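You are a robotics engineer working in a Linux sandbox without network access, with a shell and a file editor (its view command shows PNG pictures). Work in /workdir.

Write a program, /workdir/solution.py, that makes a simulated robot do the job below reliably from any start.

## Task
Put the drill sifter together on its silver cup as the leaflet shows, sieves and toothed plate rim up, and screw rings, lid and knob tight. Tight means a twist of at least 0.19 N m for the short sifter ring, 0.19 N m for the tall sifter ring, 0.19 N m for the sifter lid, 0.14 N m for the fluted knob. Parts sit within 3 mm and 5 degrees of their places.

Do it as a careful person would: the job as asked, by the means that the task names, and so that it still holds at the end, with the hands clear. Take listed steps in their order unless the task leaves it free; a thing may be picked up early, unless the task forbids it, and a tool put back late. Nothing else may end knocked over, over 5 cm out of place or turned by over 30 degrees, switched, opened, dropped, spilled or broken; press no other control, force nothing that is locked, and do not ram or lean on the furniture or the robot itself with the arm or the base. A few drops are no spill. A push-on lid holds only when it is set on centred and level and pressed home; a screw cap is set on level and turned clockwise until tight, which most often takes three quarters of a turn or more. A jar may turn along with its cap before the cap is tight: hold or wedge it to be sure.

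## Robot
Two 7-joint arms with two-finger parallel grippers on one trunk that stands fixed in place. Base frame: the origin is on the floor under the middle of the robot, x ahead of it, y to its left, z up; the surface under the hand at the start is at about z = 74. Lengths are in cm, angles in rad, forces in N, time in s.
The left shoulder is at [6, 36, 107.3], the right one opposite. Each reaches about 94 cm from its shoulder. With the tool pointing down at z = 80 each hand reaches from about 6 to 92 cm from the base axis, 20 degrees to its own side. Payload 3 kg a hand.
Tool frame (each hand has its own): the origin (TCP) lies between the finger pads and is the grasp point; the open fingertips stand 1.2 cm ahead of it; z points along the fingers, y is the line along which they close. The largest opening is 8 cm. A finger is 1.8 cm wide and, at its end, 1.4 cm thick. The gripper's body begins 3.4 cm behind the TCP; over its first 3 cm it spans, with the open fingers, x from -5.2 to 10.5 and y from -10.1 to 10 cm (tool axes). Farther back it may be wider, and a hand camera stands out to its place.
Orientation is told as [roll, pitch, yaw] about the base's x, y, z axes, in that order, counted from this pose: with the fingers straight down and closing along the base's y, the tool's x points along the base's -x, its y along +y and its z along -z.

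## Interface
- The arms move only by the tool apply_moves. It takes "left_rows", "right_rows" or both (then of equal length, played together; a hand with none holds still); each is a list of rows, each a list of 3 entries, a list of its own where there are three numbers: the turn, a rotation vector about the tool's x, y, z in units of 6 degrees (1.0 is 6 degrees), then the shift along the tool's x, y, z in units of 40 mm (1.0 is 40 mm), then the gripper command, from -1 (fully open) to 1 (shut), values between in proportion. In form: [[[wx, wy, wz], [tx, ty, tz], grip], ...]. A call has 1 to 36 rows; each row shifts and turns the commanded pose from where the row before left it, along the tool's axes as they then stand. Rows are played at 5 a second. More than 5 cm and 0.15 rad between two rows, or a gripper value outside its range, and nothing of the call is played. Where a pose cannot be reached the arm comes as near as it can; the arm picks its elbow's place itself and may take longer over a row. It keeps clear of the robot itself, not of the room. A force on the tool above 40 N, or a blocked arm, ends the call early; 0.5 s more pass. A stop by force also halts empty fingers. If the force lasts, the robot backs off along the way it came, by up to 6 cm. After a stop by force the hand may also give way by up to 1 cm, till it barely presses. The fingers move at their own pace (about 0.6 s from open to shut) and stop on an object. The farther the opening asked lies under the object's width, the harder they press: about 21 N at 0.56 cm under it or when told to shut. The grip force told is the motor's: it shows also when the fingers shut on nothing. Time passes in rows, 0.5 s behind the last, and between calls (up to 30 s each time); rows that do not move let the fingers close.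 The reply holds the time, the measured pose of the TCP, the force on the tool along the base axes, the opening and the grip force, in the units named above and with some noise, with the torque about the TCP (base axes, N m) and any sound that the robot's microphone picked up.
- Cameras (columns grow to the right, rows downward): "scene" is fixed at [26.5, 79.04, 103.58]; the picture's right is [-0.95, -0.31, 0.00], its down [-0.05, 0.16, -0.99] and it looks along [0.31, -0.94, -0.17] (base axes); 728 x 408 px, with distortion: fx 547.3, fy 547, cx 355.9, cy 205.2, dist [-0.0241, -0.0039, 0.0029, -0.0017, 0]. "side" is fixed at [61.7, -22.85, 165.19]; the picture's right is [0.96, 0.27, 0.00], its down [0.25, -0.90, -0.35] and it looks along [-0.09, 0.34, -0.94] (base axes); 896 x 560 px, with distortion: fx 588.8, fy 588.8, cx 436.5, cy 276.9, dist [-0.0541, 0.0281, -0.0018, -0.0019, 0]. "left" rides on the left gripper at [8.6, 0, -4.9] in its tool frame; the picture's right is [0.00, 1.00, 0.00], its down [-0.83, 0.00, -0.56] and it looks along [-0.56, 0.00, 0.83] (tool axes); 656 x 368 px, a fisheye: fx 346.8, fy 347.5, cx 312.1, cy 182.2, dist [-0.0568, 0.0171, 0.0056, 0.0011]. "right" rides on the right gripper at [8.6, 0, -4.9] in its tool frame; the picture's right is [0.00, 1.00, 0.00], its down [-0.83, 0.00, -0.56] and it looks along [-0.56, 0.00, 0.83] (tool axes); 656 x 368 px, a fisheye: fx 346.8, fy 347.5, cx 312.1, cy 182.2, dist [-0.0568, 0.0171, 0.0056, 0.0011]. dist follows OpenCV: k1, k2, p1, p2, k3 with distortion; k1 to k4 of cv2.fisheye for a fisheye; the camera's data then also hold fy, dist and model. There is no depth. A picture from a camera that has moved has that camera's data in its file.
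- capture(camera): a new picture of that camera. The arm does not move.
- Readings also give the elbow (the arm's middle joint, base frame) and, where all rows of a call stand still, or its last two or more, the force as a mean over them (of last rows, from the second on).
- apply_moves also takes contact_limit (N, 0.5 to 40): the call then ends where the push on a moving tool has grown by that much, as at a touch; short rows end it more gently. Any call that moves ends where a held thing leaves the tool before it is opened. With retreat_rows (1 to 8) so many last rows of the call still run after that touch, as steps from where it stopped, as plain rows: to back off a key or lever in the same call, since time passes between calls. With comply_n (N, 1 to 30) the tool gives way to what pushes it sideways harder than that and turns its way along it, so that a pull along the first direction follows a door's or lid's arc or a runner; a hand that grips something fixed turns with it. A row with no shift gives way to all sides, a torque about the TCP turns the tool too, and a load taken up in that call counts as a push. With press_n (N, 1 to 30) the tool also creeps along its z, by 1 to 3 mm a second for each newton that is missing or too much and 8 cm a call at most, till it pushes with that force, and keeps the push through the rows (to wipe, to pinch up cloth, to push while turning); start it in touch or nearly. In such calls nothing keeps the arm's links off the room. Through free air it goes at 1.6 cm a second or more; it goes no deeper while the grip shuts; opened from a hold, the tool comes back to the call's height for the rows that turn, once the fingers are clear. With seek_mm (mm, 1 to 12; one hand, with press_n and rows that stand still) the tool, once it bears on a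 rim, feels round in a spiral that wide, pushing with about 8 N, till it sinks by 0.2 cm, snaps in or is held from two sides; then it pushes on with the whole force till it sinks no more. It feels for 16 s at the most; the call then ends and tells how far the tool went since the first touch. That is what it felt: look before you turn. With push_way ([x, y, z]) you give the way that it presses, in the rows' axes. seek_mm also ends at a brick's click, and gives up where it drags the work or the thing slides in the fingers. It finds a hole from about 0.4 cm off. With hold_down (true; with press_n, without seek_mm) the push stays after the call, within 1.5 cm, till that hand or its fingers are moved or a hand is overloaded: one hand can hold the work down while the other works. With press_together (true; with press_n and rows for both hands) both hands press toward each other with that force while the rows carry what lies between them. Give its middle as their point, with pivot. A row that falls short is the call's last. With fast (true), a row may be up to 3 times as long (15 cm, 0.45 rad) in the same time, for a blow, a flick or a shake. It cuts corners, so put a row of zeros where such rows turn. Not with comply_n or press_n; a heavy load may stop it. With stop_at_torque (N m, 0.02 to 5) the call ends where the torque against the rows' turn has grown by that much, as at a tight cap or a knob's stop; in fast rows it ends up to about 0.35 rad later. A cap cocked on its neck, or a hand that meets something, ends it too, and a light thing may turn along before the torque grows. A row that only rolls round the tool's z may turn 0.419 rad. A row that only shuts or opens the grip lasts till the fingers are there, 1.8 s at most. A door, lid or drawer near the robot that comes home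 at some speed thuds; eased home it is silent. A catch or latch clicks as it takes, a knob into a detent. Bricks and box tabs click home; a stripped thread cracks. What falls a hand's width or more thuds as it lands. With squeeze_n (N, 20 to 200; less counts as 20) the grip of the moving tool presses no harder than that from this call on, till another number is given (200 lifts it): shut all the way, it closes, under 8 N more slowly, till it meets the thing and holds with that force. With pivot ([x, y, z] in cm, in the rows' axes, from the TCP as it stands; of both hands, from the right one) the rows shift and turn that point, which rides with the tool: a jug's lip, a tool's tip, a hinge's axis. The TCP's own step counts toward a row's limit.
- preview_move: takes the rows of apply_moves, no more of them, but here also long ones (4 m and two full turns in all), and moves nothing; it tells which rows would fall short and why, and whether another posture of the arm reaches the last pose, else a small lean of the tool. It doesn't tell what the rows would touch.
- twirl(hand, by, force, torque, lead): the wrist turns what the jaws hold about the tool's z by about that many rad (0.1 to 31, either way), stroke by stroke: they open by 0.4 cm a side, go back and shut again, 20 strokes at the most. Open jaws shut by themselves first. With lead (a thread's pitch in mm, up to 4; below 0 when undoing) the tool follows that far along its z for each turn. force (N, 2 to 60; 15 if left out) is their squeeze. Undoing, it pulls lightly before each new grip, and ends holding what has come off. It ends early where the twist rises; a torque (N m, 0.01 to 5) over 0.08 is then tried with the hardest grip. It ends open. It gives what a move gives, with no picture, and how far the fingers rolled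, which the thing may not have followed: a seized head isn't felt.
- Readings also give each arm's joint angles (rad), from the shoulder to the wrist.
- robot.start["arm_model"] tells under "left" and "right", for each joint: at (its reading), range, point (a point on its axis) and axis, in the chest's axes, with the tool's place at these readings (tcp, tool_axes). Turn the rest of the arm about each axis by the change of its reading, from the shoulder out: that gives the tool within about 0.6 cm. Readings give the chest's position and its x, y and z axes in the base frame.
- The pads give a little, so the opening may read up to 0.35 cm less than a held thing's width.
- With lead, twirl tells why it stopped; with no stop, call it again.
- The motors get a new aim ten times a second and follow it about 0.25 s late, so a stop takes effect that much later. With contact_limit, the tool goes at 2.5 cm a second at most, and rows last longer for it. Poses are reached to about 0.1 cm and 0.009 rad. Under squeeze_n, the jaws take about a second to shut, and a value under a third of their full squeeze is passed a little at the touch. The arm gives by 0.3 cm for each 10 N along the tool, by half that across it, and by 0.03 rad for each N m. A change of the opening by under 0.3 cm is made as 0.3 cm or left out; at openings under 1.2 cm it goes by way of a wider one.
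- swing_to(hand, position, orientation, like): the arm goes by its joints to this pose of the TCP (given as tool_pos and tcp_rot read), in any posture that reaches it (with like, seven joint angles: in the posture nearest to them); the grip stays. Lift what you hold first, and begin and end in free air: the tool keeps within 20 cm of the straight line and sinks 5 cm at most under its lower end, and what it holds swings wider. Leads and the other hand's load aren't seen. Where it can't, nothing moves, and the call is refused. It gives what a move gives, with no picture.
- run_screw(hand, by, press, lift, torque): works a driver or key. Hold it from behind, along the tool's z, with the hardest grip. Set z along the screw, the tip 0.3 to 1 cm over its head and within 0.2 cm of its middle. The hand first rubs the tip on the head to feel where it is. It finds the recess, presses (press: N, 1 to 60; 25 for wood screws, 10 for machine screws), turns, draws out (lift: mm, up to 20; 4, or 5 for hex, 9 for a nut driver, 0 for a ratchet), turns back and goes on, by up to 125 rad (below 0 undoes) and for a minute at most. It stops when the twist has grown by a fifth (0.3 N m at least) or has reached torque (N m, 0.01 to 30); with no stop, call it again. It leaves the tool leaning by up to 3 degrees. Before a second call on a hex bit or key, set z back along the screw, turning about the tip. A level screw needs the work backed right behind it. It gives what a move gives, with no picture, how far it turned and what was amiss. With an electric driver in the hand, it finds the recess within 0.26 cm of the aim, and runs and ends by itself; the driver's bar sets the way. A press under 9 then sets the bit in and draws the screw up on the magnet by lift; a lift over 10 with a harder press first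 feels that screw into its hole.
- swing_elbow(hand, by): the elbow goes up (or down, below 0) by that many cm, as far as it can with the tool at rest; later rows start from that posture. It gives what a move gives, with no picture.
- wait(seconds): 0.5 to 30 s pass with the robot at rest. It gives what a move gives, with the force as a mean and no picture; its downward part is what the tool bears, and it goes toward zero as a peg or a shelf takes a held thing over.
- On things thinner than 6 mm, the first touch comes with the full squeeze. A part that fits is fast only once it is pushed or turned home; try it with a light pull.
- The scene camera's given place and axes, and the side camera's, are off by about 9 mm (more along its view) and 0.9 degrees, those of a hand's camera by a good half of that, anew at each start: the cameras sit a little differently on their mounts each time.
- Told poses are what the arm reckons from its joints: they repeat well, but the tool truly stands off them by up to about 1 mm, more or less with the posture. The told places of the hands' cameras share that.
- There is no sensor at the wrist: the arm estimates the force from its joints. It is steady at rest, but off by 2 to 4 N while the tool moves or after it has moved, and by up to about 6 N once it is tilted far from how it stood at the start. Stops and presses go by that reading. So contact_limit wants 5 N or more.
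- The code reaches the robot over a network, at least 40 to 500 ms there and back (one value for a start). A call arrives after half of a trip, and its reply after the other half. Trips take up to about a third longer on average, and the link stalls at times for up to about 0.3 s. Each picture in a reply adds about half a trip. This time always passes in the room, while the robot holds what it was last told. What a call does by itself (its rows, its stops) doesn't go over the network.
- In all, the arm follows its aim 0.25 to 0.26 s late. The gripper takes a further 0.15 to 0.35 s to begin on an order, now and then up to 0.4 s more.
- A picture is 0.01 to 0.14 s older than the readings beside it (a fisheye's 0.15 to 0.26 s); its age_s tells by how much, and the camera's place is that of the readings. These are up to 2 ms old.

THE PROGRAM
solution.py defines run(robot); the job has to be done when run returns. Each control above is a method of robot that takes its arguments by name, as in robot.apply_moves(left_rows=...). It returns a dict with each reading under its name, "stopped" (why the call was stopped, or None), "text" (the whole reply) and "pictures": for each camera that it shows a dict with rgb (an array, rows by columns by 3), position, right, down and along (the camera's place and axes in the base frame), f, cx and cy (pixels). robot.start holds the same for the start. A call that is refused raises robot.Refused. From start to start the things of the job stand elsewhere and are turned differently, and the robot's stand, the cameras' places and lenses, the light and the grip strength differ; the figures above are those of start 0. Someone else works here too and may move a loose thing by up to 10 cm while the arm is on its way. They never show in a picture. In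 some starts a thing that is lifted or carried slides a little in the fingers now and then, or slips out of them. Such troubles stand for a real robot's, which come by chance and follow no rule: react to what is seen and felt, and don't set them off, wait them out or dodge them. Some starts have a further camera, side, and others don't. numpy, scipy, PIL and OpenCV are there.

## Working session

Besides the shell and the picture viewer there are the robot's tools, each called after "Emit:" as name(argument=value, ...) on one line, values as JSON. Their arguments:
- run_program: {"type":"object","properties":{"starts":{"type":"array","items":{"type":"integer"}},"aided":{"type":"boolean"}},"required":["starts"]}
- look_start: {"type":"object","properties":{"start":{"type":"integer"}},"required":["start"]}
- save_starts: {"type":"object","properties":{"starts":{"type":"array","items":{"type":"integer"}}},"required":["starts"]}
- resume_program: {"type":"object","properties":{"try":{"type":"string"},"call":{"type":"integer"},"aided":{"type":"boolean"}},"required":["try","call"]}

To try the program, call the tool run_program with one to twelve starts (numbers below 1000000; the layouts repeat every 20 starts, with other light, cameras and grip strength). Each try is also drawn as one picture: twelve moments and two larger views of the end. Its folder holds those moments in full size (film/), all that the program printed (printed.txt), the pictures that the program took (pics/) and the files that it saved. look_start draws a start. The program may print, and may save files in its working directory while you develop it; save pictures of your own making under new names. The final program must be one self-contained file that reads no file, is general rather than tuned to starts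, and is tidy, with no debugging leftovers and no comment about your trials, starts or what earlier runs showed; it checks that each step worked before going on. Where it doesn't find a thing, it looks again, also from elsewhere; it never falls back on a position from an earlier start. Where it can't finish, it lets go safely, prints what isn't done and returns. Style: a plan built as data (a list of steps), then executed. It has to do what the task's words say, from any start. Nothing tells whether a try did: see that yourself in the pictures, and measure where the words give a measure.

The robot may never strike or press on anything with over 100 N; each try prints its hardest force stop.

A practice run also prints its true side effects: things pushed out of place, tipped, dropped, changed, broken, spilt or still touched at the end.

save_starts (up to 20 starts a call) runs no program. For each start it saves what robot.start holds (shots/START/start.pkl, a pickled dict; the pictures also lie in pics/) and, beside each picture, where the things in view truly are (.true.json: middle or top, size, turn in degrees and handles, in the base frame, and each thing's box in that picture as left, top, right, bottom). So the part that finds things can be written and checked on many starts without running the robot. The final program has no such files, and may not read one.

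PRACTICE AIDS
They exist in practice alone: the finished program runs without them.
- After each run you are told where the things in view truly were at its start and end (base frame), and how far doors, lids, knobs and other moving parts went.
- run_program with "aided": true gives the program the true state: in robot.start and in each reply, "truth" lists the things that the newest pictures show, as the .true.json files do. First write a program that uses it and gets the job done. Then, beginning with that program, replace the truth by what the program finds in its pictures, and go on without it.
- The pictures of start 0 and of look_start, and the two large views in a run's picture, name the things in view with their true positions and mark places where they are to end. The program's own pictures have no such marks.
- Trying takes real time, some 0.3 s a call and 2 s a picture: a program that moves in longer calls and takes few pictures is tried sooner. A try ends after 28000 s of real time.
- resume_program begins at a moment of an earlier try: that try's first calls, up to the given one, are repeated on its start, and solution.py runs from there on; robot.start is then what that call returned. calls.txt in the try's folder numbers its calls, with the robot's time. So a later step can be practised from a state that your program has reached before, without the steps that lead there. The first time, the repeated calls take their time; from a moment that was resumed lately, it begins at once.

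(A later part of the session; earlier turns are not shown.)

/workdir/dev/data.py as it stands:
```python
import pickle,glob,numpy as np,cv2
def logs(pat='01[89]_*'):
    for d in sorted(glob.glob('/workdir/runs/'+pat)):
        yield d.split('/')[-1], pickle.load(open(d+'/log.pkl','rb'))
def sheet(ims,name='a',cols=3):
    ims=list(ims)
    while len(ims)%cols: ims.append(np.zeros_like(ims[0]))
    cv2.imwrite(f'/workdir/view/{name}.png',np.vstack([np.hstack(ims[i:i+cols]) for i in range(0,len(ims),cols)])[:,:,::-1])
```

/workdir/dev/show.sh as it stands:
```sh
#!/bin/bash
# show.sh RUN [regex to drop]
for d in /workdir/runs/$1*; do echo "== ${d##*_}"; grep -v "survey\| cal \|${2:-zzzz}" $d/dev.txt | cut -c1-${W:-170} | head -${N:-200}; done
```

```bash
cd /workdir/dev; cat wrap.py d.py; ls /workdir/runs | tail -15; for s in 6 8 18; do W=200 N=400 ./show.sh 025_start$s "zzzz" | tail -45; done
```

```text
# ======================================================== development wrapper
import pickle as _pk, sys as _sys, traceback as _tb
_N = {'cup':'sifter cup','fine sieve':'fine sieve','short ring':'short sifter ring','coarse sieve':'coarse sieve','tall ring':'tall sifter ring','toothed plate':'toothed plate','lid':'sifter lid','knob':'fluted knob'}
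class _Robot:
    def __init__(s, robot):
        s.robot=robot; s.start=robot.start; s.Refused=robot.Refused; s.T={}; s.log=[]; s.n=0; s.time=0; s.job=None; s.q=None; s.note(robot.start); s.last=robot.start
    def note(s, r):
        for t in r.get('truth') or []:
            o=s.T.get(t['name']); s.T[t['name']]=t
            held=s.job and s.job.grasp and _N[s.job.grasp.part.name]==t['name']
            if held and 'time' in r:
                h=s.job.hand; keep=h.reading; h.reading=r; now=h.measured(); h.reading=keep
                q=np.r_[(np.array(t['centre'])-now[:3])@frame(now),t['tilt']/15]
                if s.q is not None and s.q[0]==t['name'] and np.abs(q-s.q[1]).max()>.22: print(f"   ^ call {s.n} {s.where()[-2:]}: {t['name']} in hand {_f(s.q[1])} -> {_f(q)}")
                s.q=(t['name'],q)
            if o and not held and not (s.job and s.job.grasp and s.job.grasp.part==CUP) and np.linalg.norm(np.subtract(o['centre'],t['centre']))>1.2: print(f"   ~ call {s.n}: {t['name']} {o['centre']} -> {t['centre']} tilt {t['tilt']}")
    def where(s): return [f.name for f in _tb.extract_stack() if f.name not in('wrapped','where','capture','apply_moves','<module>','run','_inner','play','finish','look','picture')][-3:]
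    def apply_moves(s, **k):
        s.n+=1; r=s.robot.apply_moves(**k); s.time=r['time']; s.note(r); s.last=r
        s.log.append(dict(n=s.n,kind='move',at=s.where(),r={a:b for a,b in r.items() if a not in('text','truth')},T=dict(s.T),aim=s.job and s.job.hand.aim.copy(),side=s.job and s.job.hand.side))
        odd=[l for l in r['text'].split('\n') if 'sound' in l or 'reach' in l or 'short' in l]
        if odd or r['stopped'] and 'contact_limit' not in k and 'stop_at_torque' not in k: print(f'   ! call {s.n} {s.where()}',r['stopped'],odd)
        return r
    def capture(s, **k):
        s.n+=1; r=s.robot.capture(**k); s.note(r); j=s.job
        p=dict(r['pictures'][k['camera']]); p['rgb']=cv2.imencode('.png',p['rgb'])[1]
        s.log.append(dict(n=s.n,kind='pic',at=s.where(),pic=p,T=dict(s.T),mount=j.hand.mount.copy(),side=j.hand.side,tool=j.hand.measured(),built=[q.name for q in j.built],site=j.places.get(CUP,np.zeros(3)).copy(),
            grasp=j.grasp and (j.grasp.part.name,j.grasp.foot.copy(),j.grasp.lean.copy(),j.grasp.bias.copy())))
        return r
    def __getattr__(s, a): return getattr(s.robot, a)
_R=None
def _f(v,k=2): return np.round(np.asarray(v,float),k).tolist()
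def _t(p):
    t=_R.T.get(_N[p.name]); return f"{p.name[:6]}{t['centre'][:2]} z{t['foot_top_z'][0]} t{t['tilt']} y{t['yaw']:.0f}" if t else ''
def _rel(a,b):
    return round((_R.T[_N[a.name]]['yaw']-_R.T[_N[b.name]]['yaw']+180)%360-180) if _R.T else 0
_UNDER={SHORT:CUP,TALL:SHORT,LID:TALL,KNOB:LID}; _REL0={}
def _hook(cls,name,after):
    if not hasattr(cls,name): return
    f=getattr(cls,name)
    def wrapped(*a,**k):
        r=f(*a,**k)
        try: after(r,*a,**k)
        except Exception as e: print('hook',name,repr(e))
        return r
    setattr(cls,name,wrapped)
def _p(tag,*a): print(f'[{_R.n} t{_R.time:.0f}] {tag}',*a)
def _h(j): h=j.hand; return f"F{h.read('wrist_force')[2]} M{h.read('moment')[2]}"
def _next(j): return PARTS[min(len(j.built),7)]
def _seat(r,j,p,*a):
    if p in _UNDER: _REL0[p]=_rel(p,_UNDER[p])
    _p('seat',j.hand.side,'est',_f(j.places[p]),_t(p),_t(CUP),'under',_t(j.built[-1]))
def _slack(p): return f"{p.name[:4]}{(_rel(p,_UNDER[p])-_REL0[p]+180)%360-180:+d}" if p in _REL0 else ''
_hook(Job,'survey',lambda r,j,*a:_p('survey',*[f"{p.name[:5]}{_f(j.places[p][:2],1)}" + (f"e{distance(j.places[p],_R.T[_N[p.name]]['centre']):.1f}" if _N[p.name] in _R.T else '') for p in j.places],'leaf',_f(j.furniture[40][:2],1) if len(j.furniture)>40 else None,_f(j.furniture[-13][:2],1),_R.T.get('leaflet',{}).get('centre')))
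_hook(Job,'calibrate',lambda r,j:_p('cal',j.hand.side,_f(j.hand.mount[:3]),_f(np.degrees(j.hand.mount[3:]))))
_hook(Job,'close_fingers',lambda r,j,p,f,*a,**k:_p('grip',j.hand.side,p.name,r,_f(f),_t(p),'w',j.hand.read('width'),j.hand.read('grasp_force'),j.grasp and _f(j.grasp.bias)))
_hook(Job,'look_at_grasp',lambda r,j,v:(np.linalg.norm(r[:3])>.15 or abs(r[4])>.07) and j.grasp.bias.any() and _p('  slide',_f(r),_t(j.grasp.part)))
_hook(Job,'set_down',lambda r,j,*a:_p('set down',_f(a[0]),_t(CUP)))
_hook(Job,'search',lambda r,j,p:_p('searched',p.name,_f(j.places[p]),_t(p)))
_hook(Job,'seat',_seat)
def _lower(r,h,g,*a,**k):
    j=_R.job
    if 'seat' in _R.where()[-2:] and j.grasp:
        a,b=_R.T[_N[j.grasp.part.name]],_R.T[_N['cup']]; d=np.subtract(a['centre'],b['centre'])@frame(h.aim)
        if 'limit' in k: _p('  peck',r,'off',_f(d[:2],1),'z',a['foot_top_z'][0],'t',a['tilt'],b['tilt'],'est',round(j.grasp.place(h.measured())[2],2))
_hook(Hand,'lower',_lower)
_hook(Job,'stroke',lambda r,j,p,push,a,**k:_p(f'  s{push}',f'a{a:.1f} h{j.rise:.2f} left{j.to_turn:.1f}',_slack(p),'e',_f(np.subtract(_R.T[_N['cup']]['centre'][:2],j.site),1),'cupyaw',_R.T[_N['cup']]['yaw'],k.get('stop_at_torque',''),r and r[11:17]+('T' if 'torque' in r else 'F')))
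_hook(Job,'lay_in',lambda r,j,p:_p('DONE',_t(p),'site',_f(j.site),_t(CUP)))
_hook(Job,'screw_tight',lambda r,j,p:_p('DONE',_t(p),*map(_slack,_REL0),'site',_f(j.site),_t(CUP)))
_init=Job.__init__
def _newinit(j,robot): _init(j,robot); _R.job=j
Job.__init__=_newinit
_inner=run
def run(robot):
    global _R
    _R=_Robot(robot)
    import io,contextlib
    out=io.StringIO()
    with contextlib.redirect_stdout(out):
        try: _inner(_R)
        except Exception: print(_tb.format_exc())
        print('END',*map(_slack,_REL0),[p.name[:5] for p in _R.job.built])
    open('dev.txt','w').write(out.getvalue()); _pk.dump(_R.log,open('dev.pkl','wb'))
    print(out.getvalue().strip().split('\n')[-1])
import sys,time,glob,pickle; sys.path.insert(0,'/workdir/dev')
import numpy as np, cv2
from main import *
from data import sheet
NAME={CUP:'sifter cup',FINE:'fine sieve',SHORT:'short sifter ring',COARSE:'coarse sieve',TALL:'tall sifter ring',PLATE:'toothed plate',LID:'sifter lid',KNOB:'fluted knob'}
P={p.name:p for p in PARTS}
def load(pat):
    for d in sorted(glob.glob('/workdir/runs/'+pat)):
        try: L=pickle.load(open(d+'/dev.pkl','rb'))
        except Exception: continue
        yield d.split('/')[-1],L
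def pic(e):
    p=dict(e['pic']); p['rgb']=cv2.imdecode(p['rgb'],1); return p
def view(e): return View(pic(e),e['mount'])
def truth(e,p):
    t=e['T'][NAME[p]]; return np.array([*t['centre'][:2],t['foot_top_z'][0]])
def overlay(v,p,s,half=40,zoom=4,txt=''):
    c=v.pixels(s.foot+UP*p.height/2)
    gx,gy=np.meshgrid((np.arange(2*half*zoom)+.5)/zoom-half+c[0],(np.arange(2*half*zoom)+.5)/zoom-half+c[1])
    px=np.dstack([gx,gy]); im=np.clip(sample(v.rgb,px)*300,0,255).astype(np.uint8)
    o=(v.outside(p,s.foot,s.lean,v.rays(px.reshape(-1,2))).reshape(gx.shape)<0).astype(np.uint8)
    im[o>cv2.erode(o,None)]=255
    for q in v.border(p.colour)[0]:
        u=((q-c+half)*zoom-.5).round().astype(int)
        if 0<=u[0]<im.shape[1] and 0<=u[1]<im.shape[0]: im[u[1],u[0]]=(0,255,255) if p.colour not in('teal','green') else (255,0,0)
    cv2.putText(im,f'{s.cover:.2f} {txt}',(5,15),0,.5,(255,255,255)); return im
024_start25
024_start44
024_start5
025_start10
025_start11
025_start12
025_start13
025_start15
025_start17
025_start18
025_start19
025_start2
025_start6
025_start8
025_start9
== start6
[24 t44] grip left cup True [54.52, 13.06, 74.0] cup[54.5, 13.0] z74.0 t0 y-53 w 5.57 28.0 [-0.19, -0.08, 0.07, 0.0, 0.01]
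[29 t56] set down [54.0, 18.0] cup[54.1, 18.1] z74.0 t0 y-54
[34 t64] grip left fine sieve True [49.63, -13.86, 74.0] fine s[49.7, -13.7] z74.0 t0 y-48 w 4.26 27.7 [-0.07, 0.0, 0.07, 0.0, 0.0]
[39 t77]   peck True off [0.0, -0.1] z 77.6 t 0 0 est 77.6
[40 t79] seat left est [54.09, 17.91, 77.6] fine s[54.1, 18.0] z77.6 t0 y-49 cup[54.1, 18.1] z74.0 t0 y-54 under cup[54.1, 18.1] z74.0 t0 y-54
[42 t80] DONE fine s[54.1, 18.0] z77.6 t0 y-49 site [54.09, 17.91] cup[54.1, 18.1] z74.0 t0 y-54
[47 t89] grip left short ring True [61.61, -4.65, 74.0] short [61.7, -4.5] z74.0 t0 y133 w 5.52 27.9 [-0.14, 0.0, 0.47, 0.0, -0.12]
   ~ call 48: toothed plate [62.5, 5.5, 74.6] -> [63.6, 8.3, 74.6] tilt 0
   ! call 48 ['look_at_stack', 'travel', 'move'] stopped in row 6 (left hand): the held thing left the tool; the commanded pose is now the measured one []
set_on: the left hand was stopped: stopped in row 6 (left hand): the held thing left the tool; the commanded pose is now the measured one
[58 t106] searched cup [53.94, 17.74, 74.0] cup[54.1, 18.1] z74.0 t0 y-54
[63 t120] grip left cup True [54.06, 17.88, 74.0] cup[54.0, 17.8] z74.0 t0 y-53 w 5.5 28.2 [-0.35, -0.07, 0.12, 0.0, 0.02]
[65 t122]   slide [0.33, 0.14, -0.22, 0.0, -0.01] cup[56.0, 18.1] z79.5 t0 y-52
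[68 t131] set down [56.0, 18.0] cup[56.1, 18.1] z74.0 t0 y-51
set_on: there is no room to take the short ring
[77 t143] searched cup [55.96, 17.67, 74.0] cup[56.1, 18.1] z74.0 t0 y-51
[82 t157] grip left cup True [56.01, 17.97, 74.0] cup[56.0, 18.0] z74.0 t0 y-52 w 5.52 27.9 [-0.29, -0.08, 0.17, 0.0, 0.0]
[84 t159]   slide [0.01, 0.13, 0.22, 0.0, -0.04] cup[56.0, 18.0] z79.5 t0 y-51
[87 t167] set down [56.0, 18.0] cup[56.1, 18.1] z74.0 t0 y-51
set_on: there is no room to take the short ring
END ['cup', 'fine ']
[34 t55] grip left cup True [54.91, 8.36, 74.0] cup[55.0, 8.3] z74.0 t0 y21 w 5.58 33.4 [0.05, 0.15, 0.25, 0.0, -0.05]
   ! call 35 ['set_down', 'travel', 'move'] stopped in row 5 (left hand): the held thing left the tool; the commanded pose is now the measured one []
lay_in: the left hand was stopped: stopped in row 5 (left hand): the held thing left the tool; the commanded pose is now the measured one
[45 t70] searched cup [55.37, 9.47, 74.0] cup[55.4, 9.3] z74.0 t0 y17
[50 t82] grip left cup True [55.36, 9.5, 74.0] cup[55.4, 9.5] z74.0 t0 y17 w 5.58 32.9 [0.11, 0.18, 0.34, 0.0, -0.07]
   ^ call 51 ['move', 'note']: sifter cup in hand [3.92, 3.89, -6.08, 0.0] -> [0.02, -0.01, -0.61, 0.0]
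[55 t92] set down [52.0, 14.0] cup[52.1, 14.0] z74.0 t0 y19
[60 t98] grip left fine sieve True [39.19, 14.05, 74.0] fine s[39.2, 14.1] z74.0 t0 y57 w 4.28 32.8 [-0.15, 0.0, 0.14, 0.0, -0.0]
[65 t109]   peck True off [0.0, -0.0] z 77.6 t 0 0 est 77.64
[66 t110] seat left est [52.3, 13.95, 77.64] fine s[52.1, 13.9] z77.6 t0 y64 cup[52.2, 13.9] z74.0 t0 y19 under cup[52.2, 13.9] z74.0 t0 y19
[68 t111] DONE fine s[52.1, 13.9] z77.6 t0 y64 site [52.3, 13.95] cup[52.2, 13.9] z74.0 t0 y19
[73 t119] grip left short ring True [39.91, 4.83, 74.0] short [39.9, 4.8] z74.0 t0 y-113 w 5.54 33.6 [-0.15, 0.0, 0.39, 0.0, -0.06]
[78 t129]   peck False off [-0.1, -0.0] z 78.3 t 0 0 est 78.35
[79 t130] seat left est [52.2, 13.97, 78.35] short [52.2, 13.9] z78.0 t0 y-111 cup[52.2, 13.9] z74.0 t0 y19 under fine s[52.1, 13.9] z77.6 t0 y64
[85 t140]   s22 a5.2 h0.64 left17.9 shor-61 e [-0.0, -0.0] cupyaw 19.0 0.25 row 6 T
[91 t153]   s22 a5.2 h0.45 left12.7 shor+21 e [0.2, 0.0] cupyaw 16.0 0.25 None
[97 t164]   s29 a1.0 h0.47 left12.0 shor-23 e [0.1, -0.1] cupyaw 15.0 0.21 row 11T
[103 t177]   s22 a5.2 h0.27 left6.8 shor+51 e [0.2, -0.1] cupyaw 13.0 0.25 None
[109 t193]   s22 a5.2 h0.12 left1.6 shor+132 e [0.2, -0.1] cupyaw 9.0 0.25 None
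[115 t204]   s22 a1.6 h0.09 left0.0 shor+43 e [0.0, -0.1] cupyaw 9.0 0.25 None
[121 t215]   s29 a1.0 h0.09 left-1.0 shor+13 e [-0.1, -0.1] cupyaw 7.0 0.21 row 12T
[127 t225]   s29 a1.0 h0.07 left-2.0 shor+5 e [0.1, -0.1] cupyaw -1.0  None
[133 t234]   s29 a1.0 h0.09 left-2.1 shor+6 e [-0.0, -0.1] cupyaw -3.0 0.21 row 5 T
[133 t234] DONE short [52.9, 13.8] z77.4 t0 y-127 shor+6 site [52.94, 13.85] cup[52.9, 13.8] z74.0 t0 y-3
[138 t241] grip left coarse sieve True [37.12, 32.61, 74.0] coarse[37.1, 32.6] z74.0 t0 y-26 w 4.28 32.9 [-0.06, 0.0, 0.1, 0.0, -0.02]
[143 t252]   peck True off [-0.0, 0.1] z 80.0 t 0 0 est 80.05
[144 t254] seat left est [53.09, 13.85, 80.05] coarse[53.0, 13.8] z80.0 t0 y-24 cup[53.0, 13.7] z74.0 t0 y-3 under short [53.0, 13.7] z77.4 t0 y-127
[146 t255] DONE coarse[53.0, 13.8] z80.0 t0 y-24 site [53.09, 13.85] cup[53.0, 13.7] z74.0 t0 y-3
[151 t262] grip left tall ring True [49.72, 33.87, 74.0] tall r[49.7, 33.8] z74.0 t0 y105 w 5.54 32.9 [-0.07, 0.0, 0.28, 0.0, -0.05]
   ~ call 152: toothed plate [46.5, 25.6, 74.6] -> [42.6, 22.7, 74.6] tilt 0
   ! call 152 ['look_at_stack', 'travel', 'move'] stopped in row 7 (left hand): the held thing left the tool; the commanded pose is now the measured one []
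set_on: the left hand was stopped: stopped in row 7 (left hand): the held thing left the tool; the commanded pose is now the measured one
[162 t277] searched cup [53.03, 13.88, 74.0] cup[53.0, 13.7] z74.0 t0 y-3
[167 t288] grip left tall ring True [50.65, 26.85, 74.0] tall r[50.6, 26.8] z74.0 t0 y111 w 5.54 33.0 [-0.06, 0.0, 0.27, 0.0, -0.06]
   ^ call 168 ['move', 'note']: tall sifter ring in hand [-4.51, 4.52, -11.58, 0.0] -> [-3.58, -0.99, -11.73, 6.0]
   ! call 168 ['look_at_stack', 'travel', 'move'] stopped in row 6 (left hand): the held thing left the tool; the commanded pose is now the measured one []
set_on: the left hand was stopped: stopped in row 6 (left hand): the held thing left the tool; the commanded pose is now the measured one
[178 t302] searched cup [53.07, 13.85, 74.0] cup[53.0, 13.7] z74.0 t0 y-3
[182 t315] grip left cup False [52.92, 14.0, 74.0] cup[53.0, 13.7] z74.0 t0 y-3 w 6.97 0.1 None
[186 t323] grip left cup False [52.91, 13.97, 74.0] cup[53.0, 13.7] z74.0 t0 y-3 w 6.97 0.0 None
[190 t331] grip left cup False [52.91, 13.96, 74.0] cup[53.0, 13.7] z74.0 t0 y-3 w 6.97 0.1 None
[194 t339] grip left cup False [52.92, 13.92, 74.0] cup[53.0, 13.7] z74.0 t0 y-3 w 6.97 0.2 None
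[198 t347] grip left cup False [52.98, 13.95, 74.0] cup[53.0, 13.7] z74.0 t0 y-3 w 6.97 0.1 None
set_on: the cup could not be gripped
END shor+5 ['cup', 'fine ', 'short', 'coars']
== start18
[24 t35] grip left cup True [54.59, -4.99, 74.0] cup[54.6, -5.0] z74.0 t0 y105 w 5.54 33.5 [0.15, 0.02, 0.04, 0.0, -0.04]
[29 t45] set down [50.0, -10.0] cup[50.2, -10.0] z74.0 t0 y105
[45 t71] grip right fine sieve True [63.46, -21.98, 74.0] fine s[63.6, -21.9] z74.0 t0 y-146 w 4.22 33.8 [-0.01, 0.0, 0.0, 0.0, -0.0]
[50 t81]   peck True off [0.1, -0.0] z 77.6 t 0 0 est 77.59
[51 t82] seat right est [50.15, -10.24, 77.59] fine s[50.1, -10.1] z77.6 t0 y-118 cup[50.1, -10.0] z74.0 t0 y105 under cup[50.1, -10.0] z74.0 t0 y105
[53 t83] DONE fine s[50.1, -10.1] z77.6 t0 y-118 site [50.15, -10.24] cup[50.1, -10.0] z74.0 t0 y105
[58 t90] grip right short ring True [45.6, 17.05, 74.0] short [45.7, 17.3] z74.0 t0 y-121 w 5.5 33.9 [-0.33, 0.0, 0.71, 0.0, -0.14]
[63 t100]   peck False off [0.0, -0.0] z 78.3 t 0 0 est 78.35
[64 t101] seat right est [49.94, -10.25, 78.35] short [50.1, -10.0] z78.0 t0 y-117 cup[50.1, -10.0] z74.0 t0 y105 under fine s[50.1, -10.1] z77.6 t0 y-118
[70 t115]   s22 a5.2 h0.42 left13.6 shor+65 e [0.1, 0.3] cupyaw 103.0 0.25 None
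[76 t128]   s22 a5.2 h0.26 left8.4 shor+128 e [0.1, 0.3] cupyaw 102.0 0.25 None
[82 t138]   s29 a1.0 h0.23 left7.4 shor+75 e [0.3, 0.4] cupyaw 99.0 0.21 None
[88 t151]   s22 a5.2 h0.06 left2.2 shor+141 e [0.2, 0.2] cupyaw 97.0 0.25 None
[94 t161]   s22 a2.2 h0.02 left0.0 shor+18 e [0.3, 0.1] cupyaw 91.0 0.25 None
[100 t169]   s29 a1.0 h0.01 left-0.1 shor+15 e [0.4, 0.5] cupyaw 86.0 0.21 row 5 T
[106 t178]   s29 a1.0 h0.02 left-1.1 shor+6 e [0.6, 0.3] cupyaw 38.0  None
[112 t186]   s29 a1.0 h0.01 left-1.2 shor+6 e [0.4, 0.5] cupyaw 27.0 0.21 row 5 T
[112 t186] DONE short [52.0, -9.2] z77.4 t0 y171 shor+6 site [51.59, -9.65] cup[52.0, -9.2] z74.0 t0 y27
[117 t193] grip right coarse sieve True [63.18, -7.11, 74.0] coarse[63.2, -7.0] z74.0 t0 y120 w 4.22 34.2 [-0.05, 0.0, 0.04, 0.0, -0.01]
[122 t202]   peck True off [-0.2, 0.1] z 80.5 t 0 0 est 80.49
[124 t220] seat right est [51.89, -9.43, 79.87] coarse[51.8, -9.2] z80.0 t0 y177 cup[51.9, -9.3] z74.0 t0 y27 under short [51.9, -9.3] z77.4 t0 y170
[126 t221] DONE coarse[51.8, -9.2] z80.0 t0 y177 site [51.89, -9.43] cup[51.9, -9.3] z74.0 t0 y27
[132 t233] grip left tall ring True [65.55, 20.24, 74.0] tall r[65.5, 20.3] z74.0 t0 y-178 w 5.57 33.8 [-0.05, 0.0, 0.21, 0.0, -0.07]
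   ! call 133 ['look_at_stack', 'travel', 'move'] stopped in row 9 (left hand): the held thing left the tool; the commanded pose is now the measured one []
set_on: the left hand was stopped: stopped in row 9 (left hand): the held thing left the tool; the commanded pose is now the measured one
[143 t247] searched cup [51.83, -9.42, 74.0] cup[51.9, -9.3] z74.0 t0 y27
   ~ call 148: tall sifter ring [57.9, 4.8, 77.0] -> [56.0, 5.7, 76.8] tilt 90
[149 t258] grip left tall ring False [58.78, 4.5, 74.0] tall r[56.0, 5.8] z72.8 t90 y163 w 6.98 0.1 None
[159 t268] searched tall ring [56.12, 5.34, 74.0] tall r[56.0, 5.8] z72.8 t90 y163
[169 t282] searched tall ring [56.24, 5.34, 74.0] tall r[56.0, 5.8] z72.8 t90 y163
[179 t296] searched tall ring [56.21, 5.33, 74.0] tall r[56.0, 5.8] z72.8 t90 y163
[189 t309] searched tall ring [56.24, 5.37, 74.0] tall r[56.0, 5.8] z72.8 t90 y163
set_on: the tall ring could not be gripped
[198 t321] searched cup [51.93, -9.39, 74.0] cup[51.9, -9.3] z74.0 t0 y27
[208 t334] searched tall ring [56.18, 5.38, 74.0] tall r[56.0, 5.8] z72.8 t90 y163
[218 t348] searched tall ring [56.21, 5.33, 74.0] tall r[56.0, 5.8] z72.8 t90 y163
[228 t362] searched tall ring [56.13, 5.28, 74.0] tall r[56.0, 5.8] z72.8 t90 y163
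[238 t375] searched tall ring [56.18, 5.26, 74.0] tall r[56.0, 5.8] z72.8 t90 y163
[248 t388] searched tall ring [56.2, 5.32, 74.0] tall r[56.0, 5.8] z72.8 t90 y163
set_on: the tall ring could not be gripped
END shor+5 ['cup', 'fine ', 'short', 'coars']
```

```bash
cd /workdir/dev; for s in 10 15 17; do W=200 N=400 ./show.sh 025_start$s "  s2" | tail -22; done; grep -h "survey" /workdir/runs/025_start{10,15,17}/dev.txt
```

```text
[169 t295] DONE tall r[64.1, 14.5] z79.8 t0 y148 shor+3 tall+7 site [64.01, 14.53] cup[64.1, 14.5] z74.0 t0 y161
[173 t303] grip left cup False [64.2, 14.51, 74.0] cup[64.2, 14.5] z74.0 t0 y161 w 7.0 0.1 None
[177 t310] grip left cup False [64.3, 14.49, 74.0] cup[64.2, 14.5] z74.0 t0 y161 w 7.0 0.2 None
[181 t317] grip left cup False [64.24, 14.48, 74.0] cup[64.2, 14.5] z74.0 t0 y161 w 7.0 0.0 None
[185 t324] grip left cup False [64.3, 14.49, 74.0] cup[64.2, 14.5] z74.0 t0 y161 w 7.0 0.1 None
[189 t331] grip left cup False [64.24, 14.49, 74.0] cup[64.2, 14.5] z74.0 t0 y161 w 7.0 0.1 None
lay_in: the cup could not be gripped
[198 t340] searched cup [63.99, 14.6, 74.0] cup[64.2, 14.5] z74.0 t0 y161
[202 t351] grip left cup False [64.32, 14.41, 74.0] cup[64.3, 14.4] z74.0 t0 y161 w 7.0 0.1 None
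[206 t358] grip left cup False [64.32, 14.44, 74.0] cup[64.3, 14.4] z74.0 t0 y161 w 7.0 0.0 None
[210 t365] grip left cup False [64.35, 14.43, 74.0] cup[64.3, 14.4] z74.0 t0 y161 w 7.0 0.0 None
[214 t372] grip left cup False [64.37, 14.42, 74.0] cup[64.3, 14.4] z74.0 t0 y161 w 7.0 0.0 None
[218 t379] grip left cup False [64.38, 14.43, 74.0] cup[64.3, 14.4] z74.0 t0 y161 w 7.0 0.1 None
lay_in: the cup could not be gripped
[227 t390] searched cup [63.68, 14.63, 74.0] cup[64.3, 14.4] z74.0 t0 y161
[231 t400] grip left cup False [64.41, 14.39, 74.0] cup[64.3, 14.4] z74.0 t0 y161 w 7.0 0.1 None
[235 t407] grip left cup False [64.41, 14.41, 74.0] cup[64.4, 14.4] z74.0 t0 y161 w 7.0 0.0 None
[239 t414] grip left cup False [64.39, 14.43, 74.0] cup[64.4, 14.4] z74.0 t0 y161 w 7.0 0.1 None
[243 t421] grip left cup False [64.42, 14.4, 74.0] cup[64.4, 14.3] z74.0 t0 y161 w 7.0 0.1 None
[247 t428] grip left cup False [64.5, 14.39, 74.0] cup[64.4, 14.3] z74.0 t0 y161 w 7.0 0.0 None
lay_in: the cup could not be gripped
END shor+2 tall+7 ['cup', 'fine ', 'short', 'coars', 'tall ']
[139 t279] DONE short [42.8, -23.0] z77.4 t0 y-86 shor+4 site [42.69, -22.99] cup[42.8, -23.0] z74.0 t0 y-20
[143 t288] grip right cup False [42.78, -22.95, 74.0] cup[42.8, -23.0] z74.0 t0 y-20 w 7.03 0.1 None
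[147 t296] grip right cup False [42.78, -22.94, 74.0] cup[42.9, -23.0] z74.0 t0 y-20 w 7.03 0.0 None
[151 t304] grip right cup False [42.8, -22.95, 74.0] cup[42.9, -23.0] z74.0 t0 y-20 w 7.03 0.1 None
[155 t312] grip right cup False [42.79, -22.95, 74.0] cup[42.9, -23.0] z74.0 t0 y-20 w 7.03 0.2 None
[159 t320] grip right cup False [42.84, -22.96, 74.0] cup[42.9, -23.0] z74.0 t0 y-20 w 7.03 0.0 None
lay_in: the cup could not be gripped
[168 t332] searched cup [42.91, -22.97, 74.0] cup[42.9, -23.0] z74.0 t0 y-20
[172 t345] grip right cup False [42.86, -22.96, 74.0] cup[42.9, -23.1] z74.0 t0 y-20 w 7.03 0.0 None
[176 t353] grip right cup False [42.89, -22.97, 74.0] cup[42.9, -23.0] z74.0 t0 y-20 w 7.03 0.0 None
[180 t361] grip right cup False [42.9, -22.97, 74.0] cup[43.0, -23.0] z74.0 t0 y-20 w 7.03 0.1 None
[184 t369] grip right cup False [42.9, -22.97, 74.0] cup[43.0, -23.1] z74.0 t0 y-20 w 7.03 0.1 None
[188 t377] grip right cup False [42.91, -22.99, 74.0] cup[43.0, -23.1] z74.0 t0 y-20 w 7.03 0.0 None
lay_in: the cup could not be gripped
[197 t389] searched cup [42.93, -22.94, 74.0] cup[43.0, -23.1] z74.0 t0 y-20
[201 t403] grip right cup False [42.94, -22.97, 74.0] cup[43.0, -23.1] z74.0 t0 y-20 w 7.03 0.0 None
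[205 t411] grip right cup False [42.93, -22.98, 74.0] cup[43.0, -23.1] z74.0 t0 y-20 w 7.03 0.0 None
[209 t419] grip right cup False [42.91, -22.98, 74.0] cup[43.0, -23.1] z74.0 t0 y-20 w 7.03 0.1 None
[213 t426] grip right cup False [42.95, -23.01, 74.0] cup[43.0, -23.1] z74.0 t0 y-20 w 7.03 0.0 None
[217 t434] grip right cup False [42.96, -23.0, 74.0] cup[43.0, -23.1] z74.0 t0 y-20 w 7.03 0.1 None
lay_in: the cup could not be gripped
END shor+4 ['cup', 'fine ', 'short']
[122 t217] DONE short [51.0, -16.7] z77.4 t0 y-48 shor+3 site [50.64, -16.72] cup[51.0, -16.7] z74.0 t0 y14
[126 t225] grip right cup False [50.83, -16.51, 74.0] cup[51.0, -16.7] z74.0 t0 y14 w 6.96 0.1 None
[130 t232] grip right cup False [50.88, -16.52, 74.0] cup[51.0, -16.7] z74.0 t0 y14 w 6.96 0.2 None
[134 t238] grip right cup False [50.9, -16.53, 74.0] cup[51.0, -16.7] z74.0 t0 y14 w 6.96 0.0 None
[138 t245] grip right cup False [50.92, -16.54, 74.0] cup[51.1, -16.7] z74.0 t0 y14 w 6.96 0.1 None
[142 t252] grip right cup False [50.94, -16.54, 74.0] cup[51.1, -16.7] z74.0 t0 y14 w 6.96 0.1 None
lay_in: the cup could not be gripped
[151 t262] searched cup [50.84, -16.21, 74.0] cup[51.1, -16.7] z74.0 t0 y14
[155 t273] grip right cup False [50.93, -16.47, 74.0] cup[51.1, -16.7] z74.0 t0 y14 w 6.96 0.1 None
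[159 t280] grip right cup False [50.96, -16.52, 74.0] cup[51.1, -16.7] z74.0 t0 y14 w 6.96 0.2 None
[163 t287] grip right cup False [51.0, -16.52, 74.0] cup[51.1, -16.7] z74.0 t0 y14 w 6.96 0.0 None
[167 t294] grip right cup False [51.02, -16.51, 74.0] cup[51.2, -16.7] z74.0 t0 y14 w 6.96 0.0 None
[171 t301] grip right cup False [51.03, -16.52, 74.0] cup[51.2, -16.7] z74.0 t0 y14 w 6.96 0.0 None
lay_in: the cup could not be gripped
[180 t310] searched cup [50.93, -16.21, 74.0] cup[51.2, -16.7] z74.0 t0 y14
[184 t322] grip right cup False [51.04, -16.45, 74.0] cup[51.2, -16.7] z74.0 t0 y14 w 6.96 0.1 None
[188 t329] grip right cup False [51.07, -16.51, 74.0] cup[51.2, -16.7] z74.0 t0 y14 w 6.96 0.0 None
[192 t336] grip right cup False [51.07, -16.51, 74.0] cup[51.2, -16.7] z74.0 t0 y14 w 6.96 0.1 None
[196 t342] grip right cup False [51.08, -16.52, 74.0] cup[51.2, -16.7] z74.0 t0 y14 w 6.96 0.1 None
[200 t349] grip right cup False [51.08, -16.5, 74.0] cup[51.2, -16.6] z74.0 t0 y14 w 6.96 0.0 None
lay_in: the cup could not be gripped
END shor+2 ['cup', 'fine ', 'short']
[9 t10] survey short[63.2, -7.2]e0.6 lid[58.6, -19.8]e0.1 coars[68.0, 27.4]e0.5 fine [50.7, 7.6]e0.9 tooth[50.6, 28.6]e0.3 tall [66.0, 5.7]e0.4 cup[59.3, 15.2]e0.2 knob[53.8, -6.6]e0.2 leaf [74.2, -18.7] [76.3, 24.2] [83.6, 2.5, 87.3]
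[9 t12] survey short[57.3, 14.5]e1.1 lid[55.3, -16.1]e0.8 coars[57.2, 6.3]e0.9 fine [62.8, -14.0]e0.4 tooth[48.1, 3.0]e0.3 tall [62.1, 24.7]e0.4 cup[63.6, -30.8]e0.4 knob[56.6, -6.2]e0.5 leaf [68.5, -22.7] [69.0, 20.3] [77.2, -0.6, 87.3]
[9 t11] survey short[53.2, -1.5]e0.8 lid[58.3, 22.0]e0.6 coars[62.5, 38.0]e0.5 fine [63.5, -17.5]e0.8 tooth[62.8, 5.9]e0.5 tall [63.7, 30.4]e0.9 cup[67.1, 19.5]e1.0 knob[70.0, -3.0]e0.4 leaf [73.6, -7.1] [80.0, 35.4] [85.7, 13.1, 87.3]
```

```bash
cd /workdir/runs; grep -H "left the tool\|\^\|~ call\|slide" 02[2-5]*/dev.txt | cut -c1-190
```

```text
022_start3/dev.txt:   ^ call 38 ['seat', 'note']: fine sieve in hand [0.11, -0.07, -1.37, 0.07] -> [0.08, -0.01, -1.11, 0.0]
022_start36/dev.txt:[48 t67]   slide [-0.53, -0.17, -0.49, 0.0, 0.17] cup[58.2, -12.2] z79.5 t0 y-47
022_start5/dev.txt:[48 t83]   slide [-0.17, -0.03, 0.0, 0.0, 0.06] short [53.8, 5.3] z86.9 t0 y86
022_start7/dev.txt:[26 t39]   slide [0.05, -0.04, -0.26, 0.0, 0.05] cup[44.0, 8.1] z79.6 t0 y-24
023_start0/dev.txt:[226 t534]   slide [-0.05, 0.05, 0.15, 0.0, -0.04] knob[50.0, 12.0] z94.1 t1 y-176
023_start0/dev.txt:   ~ call 276: sifter cup [50.8, 14.0, 76.0] -> [52.2, 14.8, 76.0] tilt 0
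023_start0/dev.txt:   ~ call 276: fine sieve [50.8, 14.1, 78.2] -> [52.2, 14.8, 78.2] tilt 0
023_start0/dev.txt:   ~ call 276: coarse sieve [50.8, 14.1, 80.6] -> [52.2, 14.8, 80.6] tilt 0
023_start0/dev.txt:   ~ call 276: toothed plate [50.8, 14.1, 84.0] -> [52.2, 14.8, 84.0] tilt 0
023_start0/dev.txt:   ~ call 276: short sifter ring [50.8, 14.0, 79.0] -> [52.2, 14.8, 78.9] tilt 0
023_start0/dev.txt:   ~ call 276: tall sifter ring [50.8, 14.0, 81.9] -> [52.2, 14.8, 81.9] tilt 0
023_start0/dev.txt:   ~ call 276: sifter lid [50.8, 14.0, 84.6] -> [52.2, 14.8, 84.6] tilt 0
023_start0/dev.txt:   ~ call 276: fluted knob [50.8, 14.0, 86.1] -> [52.2, 14.8, 86.1] tilt 0
023_start0/dev.txt:   ~ call 283: sifter cup [52.2, 14.8, 76.1] -> [54.2, 14.6, 76.1] tilt 1
023_start0/dev.txt:   ~ call 283: fine sieve [52.2, 14.8, 78.2] -> [54.2, 14.6, 78.2] tilt 1
023_start0/dev.txt:   ~ call 283: coarse sieve [52.2, 14.8, 80.6] -> [54.2, 14.6, 80.6] tilt 1
023_start0/dev.txt:   ~ call 283: toothed plate [52.3, 14.9, 84.0] -> [54.2, 14.5, 84.0] tilt 1
023_start0/dev.txt:   ~ call 283: short sifter ring [52.2, 14.8, 79.0] -> [54.2, 14.5, 79.0] tilt 1
023_start0/dev.txt:   ~ call 283: tall sifter ring [52.2, 14.8, 81.9] -> [54.2, 14.5, 81.9] tilt 1
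023_start0/dev.txt:   ~ call 283: sifter lid [52.3, 14.9, 84.6] -> [54.2, 14.5, 84.6] tilt 1
023_start0/dev.txt:   ~ call 283: fluted knob [52.3, 14.9, 86.1] -> [54.2, 14.5, 86.1] tilt 1
023_start24/dev.txt:   ^ call 94 ['seat', 'note']: coarse sieve in hand [0.02, -0.0, -1.21, 0.13] -> [0.07, -0.0, -1.19, 0.53]
023_start24/dev.txt:[96 t214]   slide [0.14, -0.03, 0.04, 0.0, -0.16] coarse[53.2, -19.9] z88.0 t8 y-137
023_start24/dev.txt:   ~ call 101: sifter cup [53.6, -20.2, 76.0] -> [66.7, 15.5, 76.0] tilt 0
023_start24/dev.txt:   ~ call 101: fine sieve [53.7, -20.2, 78.6] -> [66.9, 15.4, 78.6] tilt 53
023_start24/dev.txt:   ~ call 101: toothed plate [67.2, 6.5, 74.6] -> [68.9, 7.2, 74.6] tilt 0
023_start24/dev.txt:   ~ call 101: short sifter ring [53.6, -20.2, 79.1] -> [66.7, 15.5, 79.1] tilt 0
023_start24/dev.txt:   ~ call 101: sifter lid [62.1, -8.8, 75.4] -> [63.8, -8.0, 75.4] tilt 0
023_start24/dev.txt:    ~~~~~~~~~~~~~~~~~~~~^^^^^^^^^^^^^^^^^^^^^^^^^^^
023_start24/dev.txt:    ~~~~~~~~~^^^^^^
023_start24/dev.txt:         ~~~~~~^^^^
023_start24/dev.txt:    ~~~~~~~~~~^^
023_start24/dev.txt:    ~~~~~~~~~~~~~^^^^^^^^^^^^^^^^^^^^^^^^^^^^^^^^
023_start24/dev.txt:    ~~~~~~~~~~~^^^^^^^^^^^^^^^^^^^^^^^^^^^^^^^^^^^^^^^^^^^^^^^^^^^^^^^^^^
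023_start24/dev.txt:    ~~~~~~~~~^^^^^^^^^^^^^^^^^^^^^^^^^^^^^^^^^^^^^^^^^^^^^^^^^^^^^^^^^^^^^^
023_start5/dev.txt:   ~ call 256: sifter cup [56.5, 8.0, 76.1] -> [60.6, 8.6, 76.1] tilt 2
023_start5/dev.txt:   ~ call 256: fine sieve [56.5, 8.0, 78.2] -> [60.6, 8.4, 78.3] tilt 2
023_start5/dev.txt:   ~ call 256: coarse sieve [56.6, 8.0, 80.6] -> [60.5, 8.5, 80.7] tilt 2
023_start5/dev.txt:   ~ call 256: toothed plate [56.5, 8.0, 84.0] -> [60.5, 8.3, 84.1] tilt 2
023_start5/dev.txt:   ~ call 256: short sifter ring [56.5, 8.0, 79.0] -> [60.6, 8.5, 79.0] tilt 2
023_start5/dev.txt:   ~ call 256: tall sifter ring [56.5, 8.0, 81.9] -> [60.5, 8.4, 82.0] tilt 2
023_start5/dev.txt:   ~ call 256: sifter lid [56.5, 8.0, 84.6] -> [60.5, 8.3, 84.7] tilt 2
023_start5/dev.txt:   ~ call 256: fluted knob [56.5, 8.0, 86.1] -> [60.4, 8.3, 86.2] tilt 2
023_start5/dev.txt:   ~ call 263: sifter cup [60.6, 8.6, 76.1] -> [62.9, 8.2, 76.0] tilt 0
023_start5/dev.txt:   ~ call 263: fine sieve [60.7, 8.6, 78.2] -> [62.9, 8.2, 78.2] tilt 0
023_start5/dev.txt:   ~ call 263: coarse sieve [60.6, 8.7, 80.6] -> [63.0, 8.2, 80.6] tilt 0
023_start5/dev.txt:   ~ call 263: toothed plate [60.6, 8.6, 84.0] -> [62.9, 8.2, 84.0] tilt 0
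023_start5/dev.txt:   ~ call 263: short sifter ring [60.6, 8.6, 79.0] -> [62.9, 8.2, 79.0] tilt 0
023_start5/dev.txt:   ~ call 263: tall sifter ring [60.6, 8.6, 81.9] -> [62.9, 8.2, 81.9] tilt 0
023_start5/dev.txt:   ~ call 263: sifter lid [60.6, 8.6, 84.6] -> [62.9, 8.2, 84.6] tilt 1
023_start5/dev.txt:   ~ call 263: fluted knob [60.6, 8.7, 86.2] -> [62.9, 8.2, 86.1] tilt 1
023_start7/dev.txt:[230 t425]   slide [-0.17, 0.2, 0.01, 0.0, 0.01] knob[47.0, 4.4] z93.9 t1 y142
024_start24/dev.txt:   ~ call 55: sifter cup [53.2, -18.5, 76.0] -> [53.1, -18.4, 77.9] tilt 0
024_start24/dev.txt:   ~ call 55: fine sieve [53.2, -18.5, 78.2] -> [53.1, -18.4, 80.1] tilt 0
024_start24/dev.txt:   ~ call 56: sifter cup [53.1, -18.4, 77.9] -> [53.1, -18.4, 76.1] tilt 0
024_start24/dev.txt:   ~ call 56: fine sieve [53.1, -18.4, 80.1] -> [53.1, -18.4, 78.2] tilt 0
024_start25/dev.txt:   ~ call 47: sifter cup [54.0, 5.5, 76.1] -> [53.8, 5.6, 78.1] tilt 0
024_start25/dev.txt:   ~ call 47: fine sieve [54.0, 5.5, 78.2] -> [53.8, 5.5, 80.2] tilt 0
024_start25/dev.txt:   ~ call 48: sifter cup [53.8, 5.6, 78.1] -> [53.9, 5.6, 76.1] tilt 0
024_start25/dev.txt:   ~ call 48: fine sieve [53.8, 5.5, 80.2] -> [53.9, 5.5, 78.2] tilt 0
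024_start44/dev.txt:   ~ call 47: sifter cup [53.2, -18.5, 76.0] -> [53.1, -18.4, 77.9] tilt 0
024_start44/dev.txt:   ~ call 47: fine sieve [53.1, -18.5, 78.2] -> [53.1, -18.4, 80.0] tilt 0
024_start44/dev.txt:   ~ call 48: sifter cup [53.1, -18.4, 77.9] -> [53.1, -18.4, 76.1] tilt 0
024_start44/dev.txt:   ~ call 48: fine sieve [53.1, -18.4, 80.0] -> [53.1, -18.4, 78.2] tilt 0
024_start5/dev.txt:   ~ call 47: sifter cup [54.1, 5.6, 76.0] -> [53.9, 5.7, 78.1] tilt 0
024_start5/dev.txt:   ~ call 47: fine sieve [54.0, 5.7, 78.2] -> [53.9, 5.7, 80.2] tilt 0
024_start5/dev.txt:   ~ call 48: sifter cup [53.9, 5.7, 78.1] -> [54.0, 5.6, 76.1] tilt 0
024_start5/dev.txt:   ~ call 48: fine sieve [53.9, 5.7, 80.2] -> [53.9, 5.7, 78.2] tilt 0
025_start11/dev.txt:   ~ call 46: sifter cup [64.2, -8.0, 76.0] -> [62.0, -9.0, 76.0] tilt 0
025_start11/dev.txt:   ~ call 46: fine sieve [64.2, -8.0, 78.2] -> [62.2, -9.0, 78.6] tilt 26
025_start11/dev.txt:   ~ call 46: short sifter ring [64.0, -8.0, 79.9] -> [62.0, -9.0, 79.6] tilt 0
025_start12/dev.txt:[204 t353]   slide [0.15, 0.04, -0.04, 0.0, -0.02] toothe[58.2, -9.0] z91.8 t0 y83
025_start12/dev.txt:[219 t396]   slide [0.14, -0.02, -0.08, 0.0, -0.02] lid[58.4, -9.2] z92.5 t0 y-92
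025_start13/dev.txt:[26 t38]   slide [-0.63, 0.08, -0.59, 0.0, 0.21] cup[50.0, -18.0] z79.5 t0 y-28
025_start13/dev.txt:[36 t55]   slide [0.08, 0.0, -0.24, 0.0, -0.02] fine s[49.8, -18.1] z85.8 t0 y-175
025_start13/dev.txt:   ^ call 40 ['seat', 'note']: fine sieve in hand [-0.1, 0.03, -1.53, 0.0] -> [-0.18, 0.02, -1.21, 0.0]
025_start13/dev.txt:[194 t344]   slide [0.02, 0.04, -0.4, 0.0, -0.01] lid[53.1, -20.8] z92.1 t1 y71
025_start15/dev.txt:   ~ call 73: short sifter ring [56.8, 15.5, 75.5] -> [49.5, 20.6, 75.5] tilt 0
025_start18/dev.txt:   ! call 133 ['look_at_stack', 'travel', 'move'] stopped in row 9 (left hand): the held thing left the tool; the commanded pose is now the measured one []
025_start18/dev.txt:set_on: the left hand was stopped: stopped in row 9 (left hand): the held thing left the tool; the commanded pose is now the measured one
025_start18/dev.txt:   ~ call 148: tall sifter ring [57.9, 4.8, 77.0] -> [56.0, 5.7, 76.8] tilt 90
025_start19/dev.txt:   ~ call 14: tall sifter ring [67.2, 20.4, 76.0] -> [72.7, 21.2, 76.0] tilt 0
025_start19/dev.txt:[26 t42]   slide [0.17, 0.04, 0.03, 0.0, -0.02] fine s[57.5, -5.7] z86.1 t0 y108
025_start19/dev.txt:   ^ call 30 ['seat', 'note']: fine sieve in hand [0.27, 0.03, -1.29, 0.13] -> [0.13, 0.01, -1.04, 0.0]
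025_start19/dev.txt:   ^ call 109 ['seat', 'note']: coarse sieve in hand [-0.06, 0.06, -1.36, 0.07] -> [-0.14, 0.01, -1.07, 0.0]
025_start2/dev.txt:   ~ call 20: sifter cup [50.1, 8.7, 76.0] -> [45.0, 10.1, 76.0] tilt 0
025_start2/dev.txt:[290 t545]   slide [-0.05, 0.01, 0.15, 0.0, -0.05] knob[56.5, -5.1] z94.0 t1 y-98
025_start6/dev.txt:   ~ call 48: toothed plate [62.5, 5.5, 74.6] -> [63.6, 8.3, 74.6] tilt 0
025_start6/dev.txt:   ! call 48 ['look_at_stack', 'travel', 'move'] stopped in row 6 (left hand): the held thing left the tool; the commanded pose is now the measured one []
025_start6/dev.txt:set_on: the left hand was stopped: stopped in row 6 (left hand): the held thing left the tool; the commanded pose is now the measured one
025_start6/dev.txt:[65 t122]   slide [0.33, 0.14, -0.22, 0.0, -0.01] cup[56.0, 18.1] z79.5 t0 y-52
025_start6/dev.txt:[84 t159]   slide [0.01, 0.13, 0.22, 0.0, -0.04] cup[56.0, 18.0] z79.5 t0 y-51
025_start8/dev.txt:   ~ call 12: toothed plate [49.6, 18.3, 74.6] -> [47.7, 22.9, 74.6] tilt 0
025_start8/dev.txt:   ~ call 13: toothed plate [47.7, 22.9, 74.6] -> [47.0, 24.4, 74.6] tilt 0
025_start8/dev.txt:   ~ call 14: toothed plate [47.0, 24.4, 74.6] -> [46.5, 25.6, 74.6] tilt 0
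025_start8/dev.txt:   ! call 35 ['set_down', 'travel', 'move'] stopped in row 5 (left hand): the held thing left the tool; the commanded pose is now the measured one []
025_start8/dev.txt:lay_in: the left hand was stopped: stopped in row 5 (left hand): the held thing left the tool; the commanded pose is now the measured one
025_start8/dev.txt:   ^ call 51 ['move', 'note']: sifter cup in hand [3.92, 3.89, -6.08, 0.0] -> [0.02, -0.01, -0.61, 0.0]
025_start8/dev.txt:   ~ call 152: toothed plate [46.5, 25.6, 74.6] -> [42.6, 22.7, 74.6] tilt 0
025_start8/dev.txt:   ! call 152 ['look_at_stack', 'travel', 'move'] stopped in row 7 (left hand): the held thing left the tool; the commanded pose is now the measured one []
025_start8/dev.txt:set_on: the left hand was stopped: stopped in row 7 (left hand): the held thing left the tool; the commanded pose is now the measured one
025_start8/dev.txt:   ^ call 168 ['move', 'note']: tall sifter ring in hand [-4.51, 4.52, -11.58, 0.0] -> [-3.58, -0.99, -11.73, 6.0]
025_start8/dev.txt:   ! call 168 ['look_at_stack', 'travel', 'move'] stopped in row 6 (left hand): the held thing left the tool; the commanded pose is now the measured one []
025_start8/dev.txt:set_on: the left hand was stopped: stopped in row 6 (left hand): the held thing left the tool; the commanded pose is now the measured one
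```

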